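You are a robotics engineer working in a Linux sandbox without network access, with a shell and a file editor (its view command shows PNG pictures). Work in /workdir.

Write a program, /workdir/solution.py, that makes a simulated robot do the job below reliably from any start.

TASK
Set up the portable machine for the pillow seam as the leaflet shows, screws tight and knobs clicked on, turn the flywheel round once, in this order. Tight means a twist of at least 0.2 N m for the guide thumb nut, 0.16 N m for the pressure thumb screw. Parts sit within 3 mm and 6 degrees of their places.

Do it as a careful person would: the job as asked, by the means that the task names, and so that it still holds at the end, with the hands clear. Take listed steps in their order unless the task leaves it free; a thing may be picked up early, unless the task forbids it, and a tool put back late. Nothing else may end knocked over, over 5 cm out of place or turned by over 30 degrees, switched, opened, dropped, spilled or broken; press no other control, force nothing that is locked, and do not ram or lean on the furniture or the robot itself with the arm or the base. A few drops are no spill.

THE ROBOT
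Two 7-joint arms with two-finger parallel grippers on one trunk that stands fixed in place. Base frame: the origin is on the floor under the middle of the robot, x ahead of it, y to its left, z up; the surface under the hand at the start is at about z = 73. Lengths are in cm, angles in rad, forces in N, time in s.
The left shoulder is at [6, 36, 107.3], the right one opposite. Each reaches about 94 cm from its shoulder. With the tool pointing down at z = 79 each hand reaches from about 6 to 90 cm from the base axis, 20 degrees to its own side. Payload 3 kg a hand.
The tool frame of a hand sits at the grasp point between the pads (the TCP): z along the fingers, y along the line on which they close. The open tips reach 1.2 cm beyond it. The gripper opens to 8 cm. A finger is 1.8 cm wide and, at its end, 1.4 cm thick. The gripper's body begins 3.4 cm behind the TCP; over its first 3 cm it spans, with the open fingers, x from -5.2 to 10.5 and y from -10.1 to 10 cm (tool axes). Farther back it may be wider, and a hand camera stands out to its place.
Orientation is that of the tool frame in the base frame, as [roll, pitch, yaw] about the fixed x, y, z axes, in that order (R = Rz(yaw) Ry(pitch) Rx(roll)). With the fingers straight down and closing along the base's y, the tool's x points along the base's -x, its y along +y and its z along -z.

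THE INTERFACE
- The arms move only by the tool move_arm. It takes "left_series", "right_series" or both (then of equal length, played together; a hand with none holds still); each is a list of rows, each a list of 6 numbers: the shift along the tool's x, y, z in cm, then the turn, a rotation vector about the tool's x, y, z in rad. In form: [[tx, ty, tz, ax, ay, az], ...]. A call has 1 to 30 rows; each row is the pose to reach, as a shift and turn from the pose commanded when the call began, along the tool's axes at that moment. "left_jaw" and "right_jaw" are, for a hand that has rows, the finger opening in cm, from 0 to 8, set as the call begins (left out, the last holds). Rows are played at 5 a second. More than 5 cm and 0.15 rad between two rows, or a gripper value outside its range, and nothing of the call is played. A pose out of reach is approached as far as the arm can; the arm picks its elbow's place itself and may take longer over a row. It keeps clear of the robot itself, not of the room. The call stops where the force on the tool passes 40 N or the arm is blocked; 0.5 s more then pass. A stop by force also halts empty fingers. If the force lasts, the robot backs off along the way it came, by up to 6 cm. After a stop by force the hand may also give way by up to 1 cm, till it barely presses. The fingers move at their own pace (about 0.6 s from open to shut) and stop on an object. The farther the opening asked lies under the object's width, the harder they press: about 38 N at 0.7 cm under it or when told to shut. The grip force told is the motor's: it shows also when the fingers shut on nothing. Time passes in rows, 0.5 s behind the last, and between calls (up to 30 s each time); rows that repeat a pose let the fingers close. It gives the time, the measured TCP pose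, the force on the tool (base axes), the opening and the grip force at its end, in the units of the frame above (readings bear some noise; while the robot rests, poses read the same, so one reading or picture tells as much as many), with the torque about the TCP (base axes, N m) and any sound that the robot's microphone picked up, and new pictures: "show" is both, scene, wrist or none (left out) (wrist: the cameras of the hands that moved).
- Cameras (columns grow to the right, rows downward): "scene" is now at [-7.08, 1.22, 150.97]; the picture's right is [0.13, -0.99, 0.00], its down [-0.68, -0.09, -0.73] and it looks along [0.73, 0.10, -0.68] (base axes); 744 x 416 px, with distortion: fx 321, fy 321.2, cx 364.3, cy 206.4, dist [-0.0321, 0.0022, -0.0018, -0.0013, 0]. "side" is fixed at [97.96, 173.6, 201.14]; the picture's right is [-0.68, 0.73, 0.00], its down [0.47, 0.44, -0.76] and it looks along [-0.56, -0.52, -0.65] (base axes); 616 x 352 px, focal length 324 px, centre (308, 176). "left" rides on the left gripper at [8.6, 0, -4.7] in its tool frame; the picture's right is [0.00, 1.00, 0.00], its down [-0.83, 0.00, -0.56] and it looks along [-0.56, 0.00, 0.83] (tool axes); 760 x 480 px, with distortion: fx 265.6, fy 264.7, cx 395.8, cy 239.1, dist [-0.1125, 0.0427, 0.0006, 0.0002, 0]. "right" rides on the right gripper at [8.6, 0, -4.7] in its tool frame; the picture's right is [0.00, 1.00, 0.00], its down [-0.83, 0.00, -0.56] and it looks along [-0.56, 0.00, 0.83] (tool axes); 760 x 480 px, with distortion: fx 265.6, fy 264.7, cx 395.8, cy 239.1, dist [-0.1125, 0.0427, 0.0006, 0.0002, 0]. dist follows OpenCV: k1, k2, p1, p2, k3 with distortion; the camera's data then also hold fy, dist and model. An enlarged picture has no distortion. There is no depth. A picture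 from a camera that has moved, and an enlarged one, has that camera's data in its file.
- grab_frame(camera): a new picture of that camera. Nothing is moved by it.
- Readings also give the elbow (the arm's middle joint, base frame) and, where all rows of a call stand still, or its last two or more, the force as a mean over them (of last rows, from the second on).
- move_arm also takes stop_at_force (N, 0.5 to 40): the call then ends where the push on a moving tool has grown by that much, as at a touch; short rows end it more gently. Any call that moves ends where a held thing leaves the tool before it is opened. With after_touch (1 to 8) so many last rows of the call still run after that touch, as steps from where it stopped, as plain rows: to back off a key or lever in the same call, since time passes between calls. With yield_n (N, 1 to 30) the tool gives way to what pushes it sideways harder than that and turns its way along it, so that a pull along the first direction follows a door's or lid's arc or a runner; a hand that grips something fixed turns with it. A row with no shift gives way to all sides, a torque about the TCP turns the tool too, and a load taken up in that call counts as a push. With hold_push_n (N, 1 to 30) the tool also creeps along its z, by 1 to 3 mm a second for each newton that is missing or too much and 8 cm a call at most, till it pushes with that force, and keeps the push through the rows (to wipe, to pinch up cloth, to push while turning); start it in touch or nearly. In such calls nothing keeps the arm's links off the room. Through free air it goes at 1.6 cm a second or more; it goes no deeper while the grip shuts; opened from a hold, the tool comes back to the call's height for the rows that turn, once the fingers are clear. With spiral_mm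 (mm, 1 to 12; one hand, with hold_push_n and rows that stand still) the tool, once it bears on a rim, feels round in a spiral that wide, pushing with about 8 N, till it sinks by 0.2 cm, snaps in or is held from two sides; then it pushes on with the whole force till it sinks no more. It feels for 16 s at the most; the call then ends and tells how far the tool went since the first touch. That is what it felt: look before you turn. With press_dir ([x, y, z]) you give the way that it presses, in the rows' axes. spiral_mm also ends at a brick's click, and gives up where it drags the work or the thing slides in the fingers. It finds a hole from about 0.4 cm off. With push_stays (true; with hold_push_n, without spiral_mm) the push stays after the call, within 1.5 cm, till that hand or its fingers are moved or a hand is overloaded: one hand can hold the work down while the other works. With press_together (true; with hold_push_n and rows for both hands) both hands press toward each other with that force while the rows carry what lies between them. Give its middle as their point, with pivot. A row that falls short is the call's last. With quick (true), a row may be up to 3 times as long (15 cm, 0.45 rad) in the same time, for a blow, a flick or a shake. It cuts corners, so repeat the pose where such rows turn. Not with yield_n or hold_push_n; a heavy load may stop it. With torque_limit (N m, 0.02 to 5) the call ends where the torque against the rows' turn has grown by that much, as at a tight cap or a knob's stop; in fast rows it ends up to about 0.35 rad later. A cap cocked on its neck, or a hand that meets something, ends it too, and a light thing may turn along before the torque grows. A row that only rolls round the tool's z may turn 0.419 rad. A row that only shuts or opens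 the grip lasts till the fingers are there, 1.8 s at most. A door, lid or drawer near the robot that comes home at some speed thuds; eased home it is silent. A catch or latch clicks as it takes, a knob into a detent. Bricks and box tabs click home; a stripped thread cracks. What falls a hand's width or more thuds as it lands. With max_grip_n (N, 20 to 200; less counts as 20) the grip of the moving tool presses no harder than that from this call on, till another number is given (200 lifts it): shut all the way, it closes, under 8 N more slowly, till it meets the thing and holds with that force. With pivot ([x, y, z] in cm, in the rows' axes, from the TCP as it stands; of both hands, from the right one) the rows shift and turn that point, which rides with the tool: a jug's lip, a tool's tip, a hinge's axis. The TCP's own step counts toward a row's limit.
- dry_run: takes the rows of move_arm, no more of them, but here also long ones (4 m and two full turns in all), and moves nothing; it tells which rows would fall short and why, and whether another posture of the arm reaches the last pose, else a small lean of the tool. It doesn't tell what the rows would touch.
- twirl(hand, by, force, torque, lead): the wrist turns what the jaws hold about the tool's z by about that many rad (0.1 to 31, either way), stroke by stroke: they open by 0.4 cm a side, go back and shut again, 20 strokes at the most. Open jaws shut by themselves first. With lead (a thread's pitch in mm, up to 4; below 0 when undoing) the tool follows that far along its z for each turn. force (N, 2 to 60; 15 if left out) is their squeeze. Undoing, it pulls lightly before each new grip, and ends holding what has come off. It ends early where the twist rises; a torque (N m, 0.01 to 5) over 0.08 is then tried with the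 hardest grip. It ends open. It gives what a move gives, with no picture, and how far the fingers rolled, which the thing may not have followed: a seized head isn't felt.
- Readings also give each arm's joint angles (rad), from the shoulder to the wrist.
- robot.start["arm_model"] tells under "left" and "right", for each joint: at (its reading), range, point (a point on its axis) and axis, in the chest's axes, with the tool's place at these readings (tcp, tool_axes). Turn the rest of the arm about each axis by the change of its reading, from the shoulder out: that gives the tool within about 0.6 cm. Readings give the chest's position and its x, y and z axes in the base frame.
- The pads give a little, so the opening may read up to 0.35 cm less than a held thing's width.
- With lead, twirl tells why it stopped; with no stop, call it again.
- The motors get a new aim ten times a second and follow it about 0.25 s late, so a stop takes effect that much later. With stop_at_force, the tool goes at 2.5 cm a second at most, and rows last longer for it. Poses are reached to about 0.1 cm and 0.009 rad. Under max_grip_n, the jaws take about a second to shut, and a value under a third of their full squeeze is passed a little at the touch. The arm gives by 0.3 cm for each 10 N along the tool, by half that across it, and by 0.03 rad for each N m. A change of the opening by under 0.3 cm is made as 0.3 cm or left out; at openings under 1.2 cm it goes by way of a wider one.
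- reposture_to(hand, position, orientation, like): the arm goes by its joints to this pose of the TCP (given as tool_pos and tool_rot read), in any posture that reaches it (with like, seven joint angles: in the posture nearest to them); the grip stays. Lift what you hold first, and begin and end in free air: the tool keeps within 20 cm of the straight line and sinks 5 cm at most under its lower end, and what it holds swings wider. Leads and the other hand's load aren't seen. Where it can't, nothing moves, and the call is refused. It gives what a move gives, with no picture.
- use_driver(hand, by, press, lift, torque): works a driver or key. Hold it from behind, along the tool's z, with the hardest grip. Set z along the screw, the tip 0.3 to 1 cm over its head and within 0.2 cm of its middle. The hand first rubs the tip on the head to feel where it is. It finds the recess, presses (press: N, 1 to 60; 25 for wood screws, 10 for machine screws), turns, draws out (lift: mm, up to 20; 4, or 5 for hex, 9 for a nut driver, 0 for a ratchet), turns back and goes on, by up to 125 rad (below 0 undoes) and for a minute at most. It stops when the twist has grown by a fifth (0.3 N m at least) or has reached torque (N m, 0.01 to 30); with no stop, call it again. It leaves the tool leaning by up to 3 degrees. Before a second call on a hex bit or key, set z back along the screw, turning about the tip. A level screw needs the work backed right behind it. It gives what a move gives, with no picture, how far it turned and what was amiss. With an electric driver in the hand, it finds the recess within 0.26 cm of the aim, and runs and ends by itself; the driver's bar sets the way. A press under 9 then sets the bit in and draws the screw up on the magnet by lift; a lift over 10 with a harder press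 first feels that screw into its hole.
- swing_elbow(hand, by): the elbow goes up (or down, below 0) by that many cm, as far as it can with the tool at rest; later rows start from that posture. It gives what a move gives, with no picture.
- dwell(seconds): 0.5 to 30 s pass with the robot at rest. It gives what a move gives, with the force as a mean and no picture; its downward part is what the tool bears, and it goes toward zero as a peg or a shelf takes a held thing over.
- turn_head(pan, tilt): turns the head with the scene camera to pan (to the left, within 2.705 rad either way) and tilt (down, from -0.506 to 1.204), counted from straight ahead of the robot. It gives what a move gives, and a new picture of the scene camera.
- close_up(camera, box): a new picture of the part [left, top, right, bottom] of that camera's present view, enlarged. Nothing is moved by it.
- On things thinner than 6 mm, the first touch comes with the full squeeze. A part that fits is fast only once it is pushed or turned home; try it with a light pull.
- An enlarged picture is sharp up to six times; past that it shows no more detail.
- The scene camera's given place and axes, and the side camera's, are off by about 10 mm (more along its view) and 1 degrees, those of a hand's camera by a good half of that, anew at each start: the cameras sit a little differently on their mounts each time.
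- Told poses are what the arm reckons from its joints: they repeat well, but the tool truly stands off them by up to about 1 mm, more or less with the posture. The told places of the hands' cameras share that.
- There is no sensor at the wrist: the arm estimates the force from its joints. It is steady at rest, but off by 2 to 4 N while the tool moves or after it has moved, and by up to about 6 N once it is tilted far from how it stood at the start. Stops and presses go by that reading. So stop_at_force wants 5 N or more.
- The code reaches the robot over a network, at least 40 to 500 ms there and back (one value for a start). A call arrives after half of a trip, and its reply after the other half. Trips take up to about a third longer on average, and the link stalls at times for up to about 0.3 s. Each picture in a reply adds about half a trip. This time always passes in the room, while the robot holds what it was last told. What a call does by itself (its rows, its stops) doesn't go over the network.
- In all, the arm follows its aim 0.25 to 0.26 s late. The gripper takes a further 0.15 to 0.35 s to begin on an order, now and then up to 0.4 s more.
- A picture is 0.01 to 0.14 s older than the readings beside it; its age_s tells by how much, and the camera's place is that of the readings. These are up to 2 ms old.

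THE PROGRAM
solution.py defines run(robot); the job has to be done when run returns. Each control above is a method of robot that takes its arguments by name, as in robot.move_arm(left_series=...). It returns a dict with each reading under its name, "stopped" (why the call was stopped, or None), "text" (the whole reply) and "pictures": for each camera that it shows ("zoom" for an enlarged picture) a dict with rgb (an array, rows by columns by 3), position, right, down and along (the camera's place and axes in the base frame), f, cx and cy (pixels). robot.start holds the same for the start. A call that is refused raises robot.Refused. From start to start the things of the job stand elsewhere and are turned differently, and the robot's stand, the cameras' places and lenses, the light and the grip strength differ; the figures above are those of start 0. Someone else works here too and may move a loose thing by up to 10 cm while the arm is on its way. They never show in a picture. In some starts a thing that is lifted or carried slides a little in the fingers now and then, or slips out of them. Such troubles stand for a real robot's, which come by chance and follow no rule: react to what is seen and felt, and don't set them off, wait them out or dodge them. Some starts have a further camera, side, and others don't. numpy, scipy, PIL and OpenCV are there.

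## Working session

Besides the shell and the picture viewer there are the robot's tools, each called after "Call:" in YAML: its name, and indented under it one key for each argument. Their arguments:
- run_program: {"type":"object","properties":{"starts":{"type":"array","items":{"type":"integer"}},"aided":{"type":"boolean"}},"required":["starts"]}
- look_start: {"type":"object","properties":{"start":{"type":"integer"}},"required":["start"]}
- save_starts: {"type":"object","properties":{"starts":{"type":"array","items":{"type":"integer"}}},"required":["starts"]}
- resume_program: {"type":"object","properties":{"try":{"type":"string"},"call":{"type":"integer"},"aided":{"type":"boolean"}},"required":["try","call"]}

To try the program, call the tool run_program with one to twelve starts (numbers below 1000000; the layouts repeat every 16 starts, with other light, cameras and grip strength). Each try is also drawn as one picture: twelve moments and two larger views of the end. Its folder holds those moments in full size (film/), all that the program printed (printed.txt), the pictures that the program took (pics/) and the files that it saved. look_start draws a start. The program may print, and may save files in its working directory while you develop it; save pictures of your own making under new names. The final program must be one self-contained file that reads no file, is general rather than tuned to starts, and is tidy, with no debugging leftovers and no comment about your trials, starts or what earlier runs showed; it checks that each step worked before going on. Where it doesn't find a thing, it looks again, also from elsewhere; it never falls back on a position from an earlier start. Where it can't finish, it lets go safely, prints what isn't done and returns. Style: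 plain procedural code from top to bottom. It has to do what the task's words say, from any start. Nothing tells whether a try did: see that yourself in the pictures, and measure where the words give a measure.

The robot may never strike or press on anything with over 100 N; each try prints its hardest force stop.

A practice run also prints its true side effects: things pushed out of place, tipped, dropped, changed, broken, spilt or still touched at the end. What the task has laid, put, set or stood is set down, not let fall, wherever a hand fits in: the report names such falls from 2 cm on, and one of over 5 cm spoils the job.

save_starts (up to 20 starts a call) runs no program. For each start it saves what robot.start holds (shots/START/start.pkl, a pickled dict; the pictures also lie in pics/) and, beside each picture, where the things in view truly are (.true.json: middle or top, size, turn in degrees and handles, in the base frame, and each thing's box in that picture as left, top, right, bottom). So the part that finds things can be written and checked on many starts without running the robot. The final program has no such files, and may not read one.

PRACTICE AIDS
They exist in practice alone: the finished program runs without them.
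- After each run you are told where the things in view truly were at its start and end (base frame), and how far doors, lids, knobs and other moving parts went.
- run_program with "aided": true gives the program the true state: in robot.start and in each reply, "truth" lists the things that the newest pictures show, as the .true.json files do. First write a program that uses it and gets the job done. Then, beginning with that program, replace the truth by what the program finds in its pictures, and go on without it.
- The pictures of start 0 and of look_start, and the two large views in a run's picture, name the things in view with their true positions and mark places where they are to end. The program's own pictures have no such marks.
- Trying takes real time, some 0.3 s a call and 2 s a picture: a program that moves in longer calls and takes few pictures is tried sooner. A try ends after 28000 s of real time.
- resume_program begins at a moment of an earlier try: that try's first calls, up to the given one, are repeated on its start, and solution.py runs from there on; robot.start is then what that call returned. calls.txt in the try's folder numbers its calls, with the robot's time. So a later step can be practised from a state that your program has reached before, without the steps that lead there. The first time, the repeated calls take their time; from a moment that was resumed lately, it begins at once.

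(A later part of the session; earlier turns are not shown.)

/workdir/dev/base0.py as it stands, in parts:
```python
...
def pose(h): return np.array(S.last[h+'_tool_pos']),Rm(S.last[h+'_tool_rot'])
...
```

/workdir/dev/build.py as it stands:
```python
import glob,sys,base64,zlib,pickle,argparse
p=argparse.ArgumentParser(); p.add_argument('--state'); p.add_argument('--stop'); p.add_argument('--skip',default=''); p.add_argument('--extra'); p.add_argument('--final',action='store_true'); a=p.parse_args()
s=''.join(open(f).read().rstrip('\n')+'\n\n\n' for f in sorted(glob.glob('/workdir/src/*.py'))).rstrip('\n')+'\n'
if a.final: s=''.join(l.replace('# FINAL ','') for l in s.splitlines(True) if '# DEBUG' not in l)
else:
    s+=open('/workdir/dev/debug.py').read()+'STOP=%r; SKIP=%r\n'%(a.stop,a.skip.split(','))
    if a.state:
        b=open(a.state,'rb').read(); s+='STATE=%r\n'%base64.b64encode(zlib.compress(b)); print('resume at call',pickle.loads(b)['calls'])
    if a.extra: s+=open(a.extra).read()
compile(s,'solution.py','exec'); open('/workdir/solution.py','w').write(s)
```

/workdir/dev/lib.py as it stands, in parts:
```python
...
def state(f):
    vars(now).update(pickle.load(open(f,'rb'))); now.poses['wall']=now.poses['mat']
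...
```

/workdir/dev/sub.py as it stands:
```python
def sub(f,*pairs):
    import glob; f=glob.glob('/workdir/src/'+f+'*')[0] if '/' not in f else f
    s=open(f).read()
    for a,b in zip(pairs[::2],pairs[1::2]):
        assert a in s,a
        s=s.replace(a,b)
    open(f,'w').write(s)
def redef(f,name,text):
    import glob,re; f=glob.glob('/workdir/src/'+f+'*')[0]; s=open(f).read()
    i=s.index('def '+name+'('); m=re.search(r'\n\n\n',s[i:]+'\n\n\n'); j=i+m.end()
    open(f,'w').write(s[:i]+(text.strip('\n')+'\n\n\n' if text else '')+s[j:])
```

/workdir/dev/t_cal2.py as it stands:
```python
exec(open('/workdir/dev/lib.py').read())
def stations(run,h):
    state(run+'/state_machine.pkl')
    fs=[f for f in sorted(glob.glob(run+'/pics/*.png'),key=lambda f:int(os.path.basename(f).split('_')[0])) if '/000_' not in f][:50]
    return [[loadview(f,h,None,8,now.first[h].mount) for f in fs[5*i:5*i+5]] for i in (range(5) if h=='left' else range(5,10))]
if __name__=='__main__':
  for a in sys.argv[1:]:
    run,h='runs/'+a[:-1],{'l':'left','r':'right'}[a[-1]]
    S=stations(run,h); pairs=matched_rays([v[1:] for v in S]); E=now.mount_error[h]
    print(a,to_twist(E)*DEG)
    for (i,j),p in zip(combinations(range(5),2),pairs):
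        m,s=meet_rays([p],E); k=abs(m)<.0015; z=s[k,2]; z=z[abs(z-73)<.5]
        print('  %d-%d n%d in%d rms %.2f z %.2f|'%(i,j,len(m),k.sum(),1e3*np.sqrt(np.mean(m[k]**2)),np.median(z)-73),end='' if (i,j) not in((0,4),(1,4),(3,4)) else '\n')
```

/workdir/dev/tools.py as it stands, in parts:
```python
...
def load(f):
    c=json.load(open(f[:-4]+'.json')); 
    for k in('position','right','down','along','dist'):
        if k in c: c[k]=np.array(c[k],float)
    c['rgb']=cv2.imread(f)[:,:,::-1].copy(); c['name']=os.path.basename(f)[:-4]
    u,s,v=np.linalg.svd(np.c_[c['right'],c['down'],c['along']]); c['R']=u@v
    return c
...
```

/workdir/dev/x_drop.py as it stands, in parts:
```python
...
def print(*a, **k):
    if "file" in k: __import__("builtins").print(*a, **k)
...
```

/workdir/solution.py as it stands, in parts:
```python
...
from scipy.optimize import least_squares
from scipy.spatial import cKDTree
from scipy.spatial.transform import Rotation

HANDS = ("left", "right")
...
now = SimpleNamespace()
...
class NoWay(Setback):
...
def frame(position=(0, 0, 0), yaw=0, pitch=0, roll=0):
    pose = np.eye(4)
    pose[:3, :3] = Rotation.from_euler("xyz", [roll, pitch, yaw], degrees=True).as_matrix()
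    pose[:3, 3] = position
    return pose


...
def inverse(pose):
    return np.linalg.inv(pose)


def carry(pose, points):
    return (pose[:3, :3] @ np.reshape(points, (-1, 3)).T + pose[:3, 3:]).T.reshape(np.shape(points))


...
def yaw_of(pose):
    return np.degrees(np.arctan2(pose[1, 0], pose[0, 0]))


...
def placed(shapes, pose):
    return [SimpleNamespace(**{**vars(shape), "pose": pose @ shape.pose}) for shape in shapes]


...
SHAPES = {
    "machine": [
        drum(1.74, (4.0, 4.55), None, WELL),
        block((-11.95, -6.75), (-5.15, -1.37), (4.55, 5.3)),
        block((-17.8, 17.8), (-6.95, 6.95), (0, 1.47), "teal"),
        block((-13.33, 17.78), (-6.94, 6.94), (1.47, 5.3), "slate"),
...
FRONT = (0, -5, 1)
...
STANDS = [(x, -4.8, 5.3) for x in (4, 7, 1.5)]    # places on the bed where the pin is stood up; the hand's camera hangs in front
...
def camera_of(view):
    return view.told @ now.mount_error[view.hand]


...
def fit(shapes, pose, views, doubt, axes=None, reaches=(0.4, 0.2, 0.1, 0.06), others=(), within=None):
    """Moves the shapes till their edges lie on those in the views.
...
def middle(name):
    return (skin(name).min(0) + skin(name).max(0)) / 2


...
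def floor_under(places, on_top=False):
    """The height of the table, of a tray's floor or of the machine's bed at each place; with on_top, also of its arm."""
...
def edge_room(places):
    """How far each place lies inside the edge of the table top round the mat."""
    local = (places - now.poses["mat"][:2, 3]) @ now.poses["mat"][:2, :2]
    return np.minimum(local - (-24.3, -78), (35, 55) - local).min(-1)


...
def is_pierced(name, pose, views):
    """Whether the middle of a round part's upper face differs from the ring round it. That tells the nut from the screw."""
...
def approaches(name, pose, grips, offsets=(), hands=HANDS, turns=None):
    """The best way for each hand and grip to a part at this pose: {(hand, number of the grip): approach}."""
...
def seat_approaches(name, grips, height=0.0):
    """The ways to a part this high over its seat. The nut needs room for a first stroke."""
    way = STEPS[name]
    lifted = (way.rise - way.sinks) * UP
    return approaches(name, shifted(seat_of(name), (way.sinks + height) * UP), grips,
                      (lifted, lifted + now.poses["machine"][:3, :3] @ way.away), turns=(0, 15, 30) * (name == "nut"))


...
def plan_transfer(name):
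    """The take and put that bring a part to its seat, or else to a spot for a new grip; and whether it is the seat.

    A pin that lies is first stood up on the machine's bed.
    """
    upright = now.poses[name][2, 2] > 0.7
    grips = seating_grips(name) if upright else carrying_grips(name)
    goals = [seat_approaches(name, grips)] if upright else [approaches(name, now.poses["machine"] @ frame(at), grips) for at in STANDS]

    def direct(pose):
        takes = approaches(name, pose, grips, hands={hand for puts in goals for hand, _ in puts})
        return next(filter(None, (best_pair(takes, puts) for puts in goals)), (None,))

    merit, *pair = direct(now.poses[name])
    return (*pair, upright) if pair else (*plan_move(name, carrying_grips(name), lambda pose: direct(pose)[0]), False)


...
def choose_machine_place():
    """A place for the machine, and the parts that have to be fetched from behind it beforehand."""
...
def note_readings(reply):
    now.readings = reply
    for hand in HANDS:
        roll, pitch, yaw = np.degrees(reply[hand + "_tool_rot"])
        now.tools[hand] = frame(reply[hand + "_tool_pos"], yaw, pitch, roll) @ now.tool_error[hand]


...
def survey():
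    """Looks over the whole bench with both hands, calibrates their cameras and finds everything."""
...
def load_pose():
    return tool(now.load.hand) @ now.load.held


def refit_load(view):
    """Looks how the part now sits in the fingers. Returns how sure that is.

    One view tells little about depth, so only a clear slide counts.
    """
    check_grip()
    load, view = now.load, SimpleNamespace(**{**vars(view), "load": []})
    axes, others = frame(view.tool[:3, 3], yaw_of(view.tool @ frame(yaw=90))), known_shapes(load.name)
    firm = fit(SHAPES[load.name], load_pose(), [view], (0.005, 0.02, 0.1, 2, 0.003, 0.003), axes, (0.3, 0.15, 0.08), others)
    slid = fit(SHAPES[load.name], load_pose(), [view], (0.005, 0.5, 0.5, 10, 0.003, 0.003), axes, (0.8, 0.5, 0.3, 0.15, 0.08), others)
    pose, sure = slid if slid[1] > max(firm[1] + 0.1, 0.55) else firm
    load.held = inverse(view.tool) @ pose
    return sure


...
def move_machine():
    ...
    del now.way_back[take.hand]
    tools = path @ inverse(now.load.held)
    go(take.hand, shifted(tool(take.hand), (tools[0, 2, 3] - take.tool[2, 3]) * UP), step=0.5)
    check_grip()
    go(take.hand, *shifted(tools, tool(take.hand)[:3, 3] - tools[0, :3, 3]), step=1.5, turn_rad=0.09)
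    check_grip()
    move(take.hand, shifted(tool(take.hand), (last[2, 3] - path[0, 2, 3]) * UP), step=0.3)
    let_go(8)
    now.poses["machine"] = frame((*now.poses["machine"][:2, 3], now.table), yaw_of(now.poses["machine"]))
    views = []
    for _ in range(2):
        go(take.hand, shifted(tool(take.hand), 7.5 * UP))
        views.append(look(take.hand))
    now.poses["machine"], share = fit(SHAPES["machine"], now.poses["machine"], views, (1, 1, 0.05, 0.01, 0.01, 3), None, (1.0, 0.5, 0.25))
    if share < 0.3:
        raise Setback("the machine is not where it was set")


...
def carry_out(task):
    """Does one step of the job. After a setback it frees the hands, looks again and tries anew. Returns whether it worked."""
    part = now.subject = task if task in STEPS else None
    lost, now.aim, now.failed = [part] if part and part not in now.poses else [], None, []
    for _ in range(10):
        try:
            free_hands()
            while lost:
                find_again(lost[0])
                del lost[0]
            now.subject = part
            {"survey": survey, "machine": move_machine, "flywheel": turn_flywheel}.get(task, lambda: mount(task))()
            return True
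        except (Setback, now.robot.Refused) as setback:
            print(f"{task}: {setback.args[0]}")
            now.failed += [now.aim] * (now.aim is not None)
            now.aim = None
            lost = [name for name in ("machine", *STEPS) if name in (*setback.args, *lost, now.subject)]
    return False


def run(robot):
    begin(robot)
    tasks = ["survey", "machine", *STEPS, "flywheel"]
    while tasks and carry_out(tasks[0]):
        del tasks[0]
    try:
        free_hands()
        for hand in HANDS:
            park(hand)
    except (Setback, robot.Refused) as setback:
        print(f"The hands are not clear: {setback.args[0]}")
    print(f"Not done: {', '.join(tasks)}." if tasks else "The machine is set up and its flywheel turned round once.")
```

```bash
cd /workdir && for n in 129 322 501 788 812 968 1125 1129 1144 1679 1759; do sed -n ${n}p solution.py; done; sed -n 95,212p solution.py
```

```text
            for radius, z in [(half[0], -half[2]), (half[0] - bevel, half[2]), (half[0], half[2] - bevel)][:2 + int(bevel > 0.12)]:
    "guide": step((-4.85, -2.64, 5.3), 4.45, (0.15,), (22, 30), (0.92, -2.2), 2.95, FRONT, 0.55, other=(2.72, (1.0, -2.2), 0, 0.15)),
            seen = seen or [in_sight(view, points + edges[:, 7:] * unit(points - camera_of(view)[:3, 3]), placed(shapes, trial) + list(others))
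    poses = [top @ frame(pitch=pitch, roll=roll) @ inverse(top) @ pose for pitch, roll in ((0, 0), (25, 0), (-25, 0), (0, 25), (0, -25))]
        if name in ("nut", "screw") and abs(pose[2, 2]) > 0.5 and is_pierced(name, pose, near) != (name == "nut" or pose[2, 2] < 0):
                                  tool=paths[numbers[i], 0], top=paths[numbers[i], -1], posture=angles[i], room=fingers[numbers[i]])
    grips = [(spot @ make_grip(0, (0, 0), yaw, tilt, 0)[0], 0) for tilt in (0, 20, -20, 40, -40, -60) for yaw in range(0, 360, 20)]
    free = (rooms.min(0) > np.minimum(rooms[0], 0.3) - 0.05) & (floor_under(ends) == floor_under(body.mean(0))) & (edge_room(ends[:, :2]) > 5)
    goals = [seat_approaches(name, grips)] if upright else [approaches(name, now.poses["machine"] @ frame(at), grips) for at in STANDS]
    slid = fit(SHAPES[load.name], load_pose(), [view], (0.005, 0.5, 0.5, 10, 0.003, 0.003), axes, (0.8, 0.5, 0.3, 0.15, 0.08), others)
    now.poses["machine"], share = fit(SHAPES["machine"], now.poses["machine"], views, (1, 1, 0.05, 0.01, 0.01, 3), None, (1.0, 0.5, 0.25))
# ---------------------------------------------------------------- shapes

def block(x, y, z, colour=None, bevel=0.0):
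    """A box over the given spans, its edges rounded by bevel. Without a colour it is a hollow."""
    low, high = np.transpose([x, y, z])
    return SimpleNamespace(pose=frame((low + high) / 2), half=(high - low) / 2, round=False,
                           colour=colour, bevel=bevel)


def drum(radius, z, colour=None, at=(0, 0), bevel=0.0):
    """An upright cylinder, its top chamfered by bevel. Without a colour it is a hollow."""
    return SimpleNamespace(pose=frame((*at, (z[0] + z[1]) / 2)), half=np.array([radius, radius, (z[1] - z[0]) / 2]),
                           round=True, colour=colour, bevel=bevel)


def placed(shapes, pose):
    return [SimpleNamespace(**{**vars(shape), "pose": pose @ shape.pose}) for shape in shapes]


def spread(span, spacing, least=1, most=999):
    """Evenly spaced fractions between -1 and 1 for a line of this span."""
    count = int(np.clip(np.ceil(span / spacing), least, most))
    return (np.arange(count) + 0.5) * 2 / count - 1


def edges_of(shapes, spacing=0.15):
    """Rows of point, direction, radius and softness.

    With a radius, the edge is the outline of a rod round that point. A soft edge shows only against free air.
    """
    rows = []
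    for shape in shapes:
        half, bevel, local = shape.half, shape.bevel, []
        if shape.round:
            for radius, z in [(half[0], -half[2]), (half[0] - bevel, half[2]), (half[0], half[2] - bevel)][:2 + int(bevel > 0.12)]:
                local += [(radius * np.cos(a), radius * np.sin(a), z, -np.sin(a), np.cos(a), 0, 0)
                          for a in np.pi * spread(6 * radius, spacing, 16, 60)]
            if shape.colour and half[2] > 0.15:
                local += [(0, 0, t * (half[2] - bevel / 2) - bevel / 2, 0, 0, 1, side * half[0])
                          for t in spread(2 * half[2], spacing, 8, 30) for side in (-1, 1)]
        else:
            for axis, a, b in product(range(3 if shape.colour else 2), (-1, 1), (-1, 1)):
                local += [(*np.roll([t, a, b], axis) * (half - bevel), *np.eye(3)[axis], radius)
                          for t in spread(2 * half[axis], spacing / 2, 1, 40) for radius in dict.fromkeys([bevel, -bevel])]
        local = np.array(local, float)
        rows.append(np.c_[carry(shape.pose, local[:, :3]), local[:, 3:6] @ shape.pose[:3, :3].T, local[:, 6],
                          np.full(len(local), bevel > 0 and not shape.round)])
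    return np.vstack(rows)


def skin_of(shape, spacing):
    """Points all over a shape's surface."""
    axes = [np.linspace(-1, 1, int(np.ceil(2 * half / spacing)) + 1) for half in shape.half]
    points = np.stack(np.meshgrid(*axes), -1).reshape(-1, 3)
    points = points[abs(points).max(1) > 0.999]
    if shape.round:
        points[:, :2] = unit(points[:, :2]) * abs(points[:, :2]).max(1, keepdims=True)
    return carry(shape.pose, points * shape.half)


def distance_to(shape, points):
    """Distance of points from a shape; below zero inside it."""
    local = carry(inverse(shape.pose), points)
    beyond = abs(local) - shape.half
    if shape.round:
        beyond = np.stack([length(local[..., :2]) - shape.half[0], beyond[..., 2]], -1)
    return length(np.maximum(beyond, 0)) + np.minimum(beyond.max(-1), 0)


def ray_span(shape, points, eye, grown):
    """How far from each point its ray to the eye enters and leaves the shape."""
    back = inverse(shape.pose)
    start, half = carry(back, points), np.maximum(shape.half + grown, 1e-3)
    way = unit(carry(back, eye) - start) + 1e-9
    centre, width = -start / way, half / abs(way)
    enter, leave = (centre - width).max(1), np.minimum((centre + width).min(1), length(eye - points))
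    if shape.round:
        a, b = np.sum(way[:, :2] ** 2, 1), np.sum(way[:, :2] * start[:, :2], 1)
        root = np.sqrt(np.maximum(b * b - a * (np.sum(start[:, :2] ** 2, 1) - half[0] ** 2), 0))
        enter, leave = np.maximum(enter, (-b - root) / a), np.minimum(leave, (-b + root) / a)
    return enter, leave


def in_sight(view, points, shapes):
    """Which points show in the view, hidden neither by the shapes nor by the hand."""
    pixels, eye = project(view, points), camera_of(view)[:3, 3]
    seen = np.all((pixels > 4) & (pixels < np.array(view.image.shape[1::-1]) - 5), 1)
    if not seen.any():
        return seen
    points, start, clear = points[seen], np.zeros(seen.sum()), np.ones(seen.sum(), bool)
    shapes = shapes + placed(hand_shapes(view.opening)[:7] + view.load, view.tool)
    aside = length(np.cross([shape.pose[:3, 3] - eye for shape in shapes], unit(points.mean(0) - eye)))
    near = aside - length([shape.half for shape in shapes]) < length(points - points.mean(0)).max()
    for shape in sorted(compress(shapes, near), key=lambda shape: bool(shape.colour)):
        if shape.colour:
            enter, leave = ray_span(shape, points, eye, -0.02 - 0.3 * shape.bevel * (not shape.round))
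            clear &= leave <= np.maximum(enter, start)
        else:
            enter, leave = ray_span(shape, points, eye, 0.02)
            start = np.where((enter < start + 0.01) & (leave > np.maximum(enter, start)), leave, start)
    seen[seen] = clear
    return seen


@cache
def hand_shapes(opening):
    """The gripper in the tool frame: six pieces of the fingers, the body, and what stands out from it."""
    gap = opening / 2
    finger = [block((-0.9, 0.9), (gap, gap + 1.45), (-0.6, 1.2), "black"),
              block((-1.0, 1.0), (gap + 0.1, gap + 2.1), (-1.6, -0.6), "white"),
              block((-1.05, 1.05), (gap + 0.6, gap + 2.7), (-3.4, -1.6), "white")]
    return finger + placed(finger, frame(yaw=180)) + [
        block((-2.1, 2.1), (-10.4, 10.4), (-11, -3.4), "white"),
        block((-5.25, 3.2), (-2.2, 2.2), (-11, -4.6), "black"),
        block((3.2, 10.6), (-1.6, 1.6), (-9.5, -5.0), "black"),
        block((-2.5, 2.5), (-9, 9), (-14.5, -11), "white"),
        drum(4.5, (-17, -11), "white")]
```

```bash
cd /workdir && python3 - <<'EOF'
exec(open('dev/sub.py').read())
sub('10','from scipy.spatial import cKDTree\n','')
sub('20','''            for radius, z in [(half[0], -half[2]), (half[0] - bevel, half[2]), (half[0], half[2] - bevel)][:2 + int(bevel > 0.12)]:
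''','''            rims = (half[0], -half[2]), (half[0] - bevel, half[2]), (half[0], half[2] - bevel)
            for radius, z in rims[:2 + int(bevel > 0.12)]:
''')
sub('24','2.95, FRONT, 0.55, other=','2.95, FRONT, 0.55,\n                  other=')
sub('32','camera_of(view)[:3, 3]), placed(shapes, trial) + list(others))','camera_of(view)[:3, 3]),\n                                     placed(shapes, trial) + list(others))')
sub('34','@ inverse(top) @ pose for pitch, roll in','@ inverse(top) @ pose\n             for pitch, roll in',
'''        if name in ("nut", "screw") and abs(pose[2, 2]) > 0.5 and is_pierced(name, pose, near) != (name == "nut" or pose[2, 2] < 0):
''','''        hole_up = name == "nut" or pose[2, 2] < 0
        if name in ("nut", "screw") and abs(pose[2, 2]) > 0.5 and is_pierced(name, pose, near) != hole_up:
''')
sub('40','top=paths[numbers[i], -1], posture=angles[i], room','top=paths[numbers[i], -1], posture=angles[i],\n                                  room')
sub('42','tilt, 0)[0], 0) for tilt in (0, 20,','tilt, 0)[0], 0)\n             for tilt in (0, 20,',
'''    free = (rooms.min(0) > np.minimum(rooms[0], 0.3) - 0.05) & (floor_under(ends) == floor_under(body.mean(0))) & (edge_room(ends[:, :2]) > 5)
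''','''    free = rooms.min(0) > np.minimum(rooms[0], 0.3) - 0.05
    free &= (floor_under(ends) == floor_under(body.mean(0))) & (edge_room(ends[:, :2]) > 5)
''',
'''    goals = [seat_approaches(name, grips)] if upright else [approaches(name, now.poses["machine"] @ frame(at), grips) for at in STANDS]
''','''    stands = [now.poses["machine"] @ frame(at) for at in STANDS]
    goals = [seat_approaches(name, grips)] if upright else [approaches(name, stand, grips) for stand in stands]
''','    merit, *pair = direct(now.poses[name])','    pair = direct(now.poses[name])[1:]')
sub('60','''    firm = fit(SHAPES[load.name], load_pose(), [view], (0.005, 0.02''','''    shapes = SHAPES[load.name]
    firm = fit(shapes, load_pose(), [view], (0.005, 0.02''','slid = fit(SHAPES[load.name],','slid = fit(shapes,',
'''    now.poses["machine"] = frame((*now.poses["machine"][:2, 3], now.table), yaw_of(now.poses["machine"]))
''','''    level = now.poses["machine"] = frame((*now.poses["machine"][:2, 3], now.table), yaw_of(now.poses["machine"]))
''','fit(SHAPES["machine"], now.poses["machine"], views, (1, 1,','fit(SHAPES["machine"], level, views, (1, 1,')
sub('90','''        except (Setback, now.robot.Refused) as setback:
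''','''        except (Setback, now.robot.Refused, ValueError) as setback:    # the last: a picture held nothing to work on
''','except (Setback, robot.Refused) as','except (Setback, robot.Refused, ValueError) as')
EOF
cat > /tmp/a.py <<'EOF'
__name__='x'; exec(open('dev/t_cal2.py').read())
st=pickle.load(open('shots/7/start.pkl','rb'))
R='runs/044_start167'; S={h:stations(R,h) for h in HANDS}
state(R+'/state_survey.pkl'); now.tools={}; note_readings(st)
look_over_bench=lambda h:S[h]
t=time.time(); survey(); print(time.time()-t)
print({n:carry(now.poses[n],middle(n)).round(1).tolist() for n in ('extension','case','cover','plate')})
last,shut=choose_machine_place(); print(last[:3,3],shut)
EOF
python3 /tmp/a.py 2>&1 | cut -c1-150 | tr '\n' ';'; python3 dev/build.py --final && python3 -c "import solution" && cp solution.py final_a.py; grep -c DEBUG solution.py
```

```text
Traceback (most recent call last):;  File "/tmp/a.py", line 4, in <module>;    state(R+'/state_survey.pkl'); now.tools={}; note_readings(st);    ~~~~~^^^^^^^^^^^^^^^^^^^^^^^;  File "<string>", line 144, in state;KeyError: 'mat';0
```

```bash
cd /workdir && sed -i "s|^state(R+'/state_survey.pkl');|vars(now).update(pickle.load(open(R+'/state_survey.pkl','rb')));|" /tmp/a.py && python3 /tmp/a.py 2>&1 | cut -c1-170 | tr '\n' ';'; echo; head -c 600 runs/044_start167/printed.txt | head -3
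```

```text
centre left -0.04 [ 0.02  -0.036 -0.019];centre right 0.06 [-0.069  0.063  0.007];table 73.07191115219543 [array([ 0.136, -0.174, -0.856, -0.009, -0.003,  0.011]), array([-0.014,  0.279, -0.294, -0.014, -0.005,  0.002])];found machine 0.82 ;found mat 0.84 ;found wide tray 0.77 ;found narrow tray 0.75 ;found basket 0.73 ;found extension 0.95 ;found spool 0.93 ;found cap 0.83 ;found width knob 0.90 ;found tension knob 0.94 ;found felt 0.83 ;found spare bobbin 0.94 ;found case 0.88 ;found cover 0.94 ;found plate 0.93 ;found guide 0.87 ;found bobbin 0.91 ;found pin 0.84 ;found nut 0.87 ;found screw 0.80 ;52.29456186294556;{'extension': [64.1, 48.9, 75.7], 'case': [46.7, 37.9, 74.4], 'cover': [46.7, 49.6, 74.5], 'plate': [56.2, 38.4, 74.8]};place [70. 14.] -90 -15.2 [];place [72. 11.] -90 -14.4 [];place [68. 12.] -80 -15.0 [];place [66. 14.] -90 -17.1 [];place [72. 13.] -100 -14.5 [];[72.    11.    73.072] [];
extension: the extension has turned in the fingers
extension: the extension has turned in the fingers
extension: the extension has turned in the fingers
```

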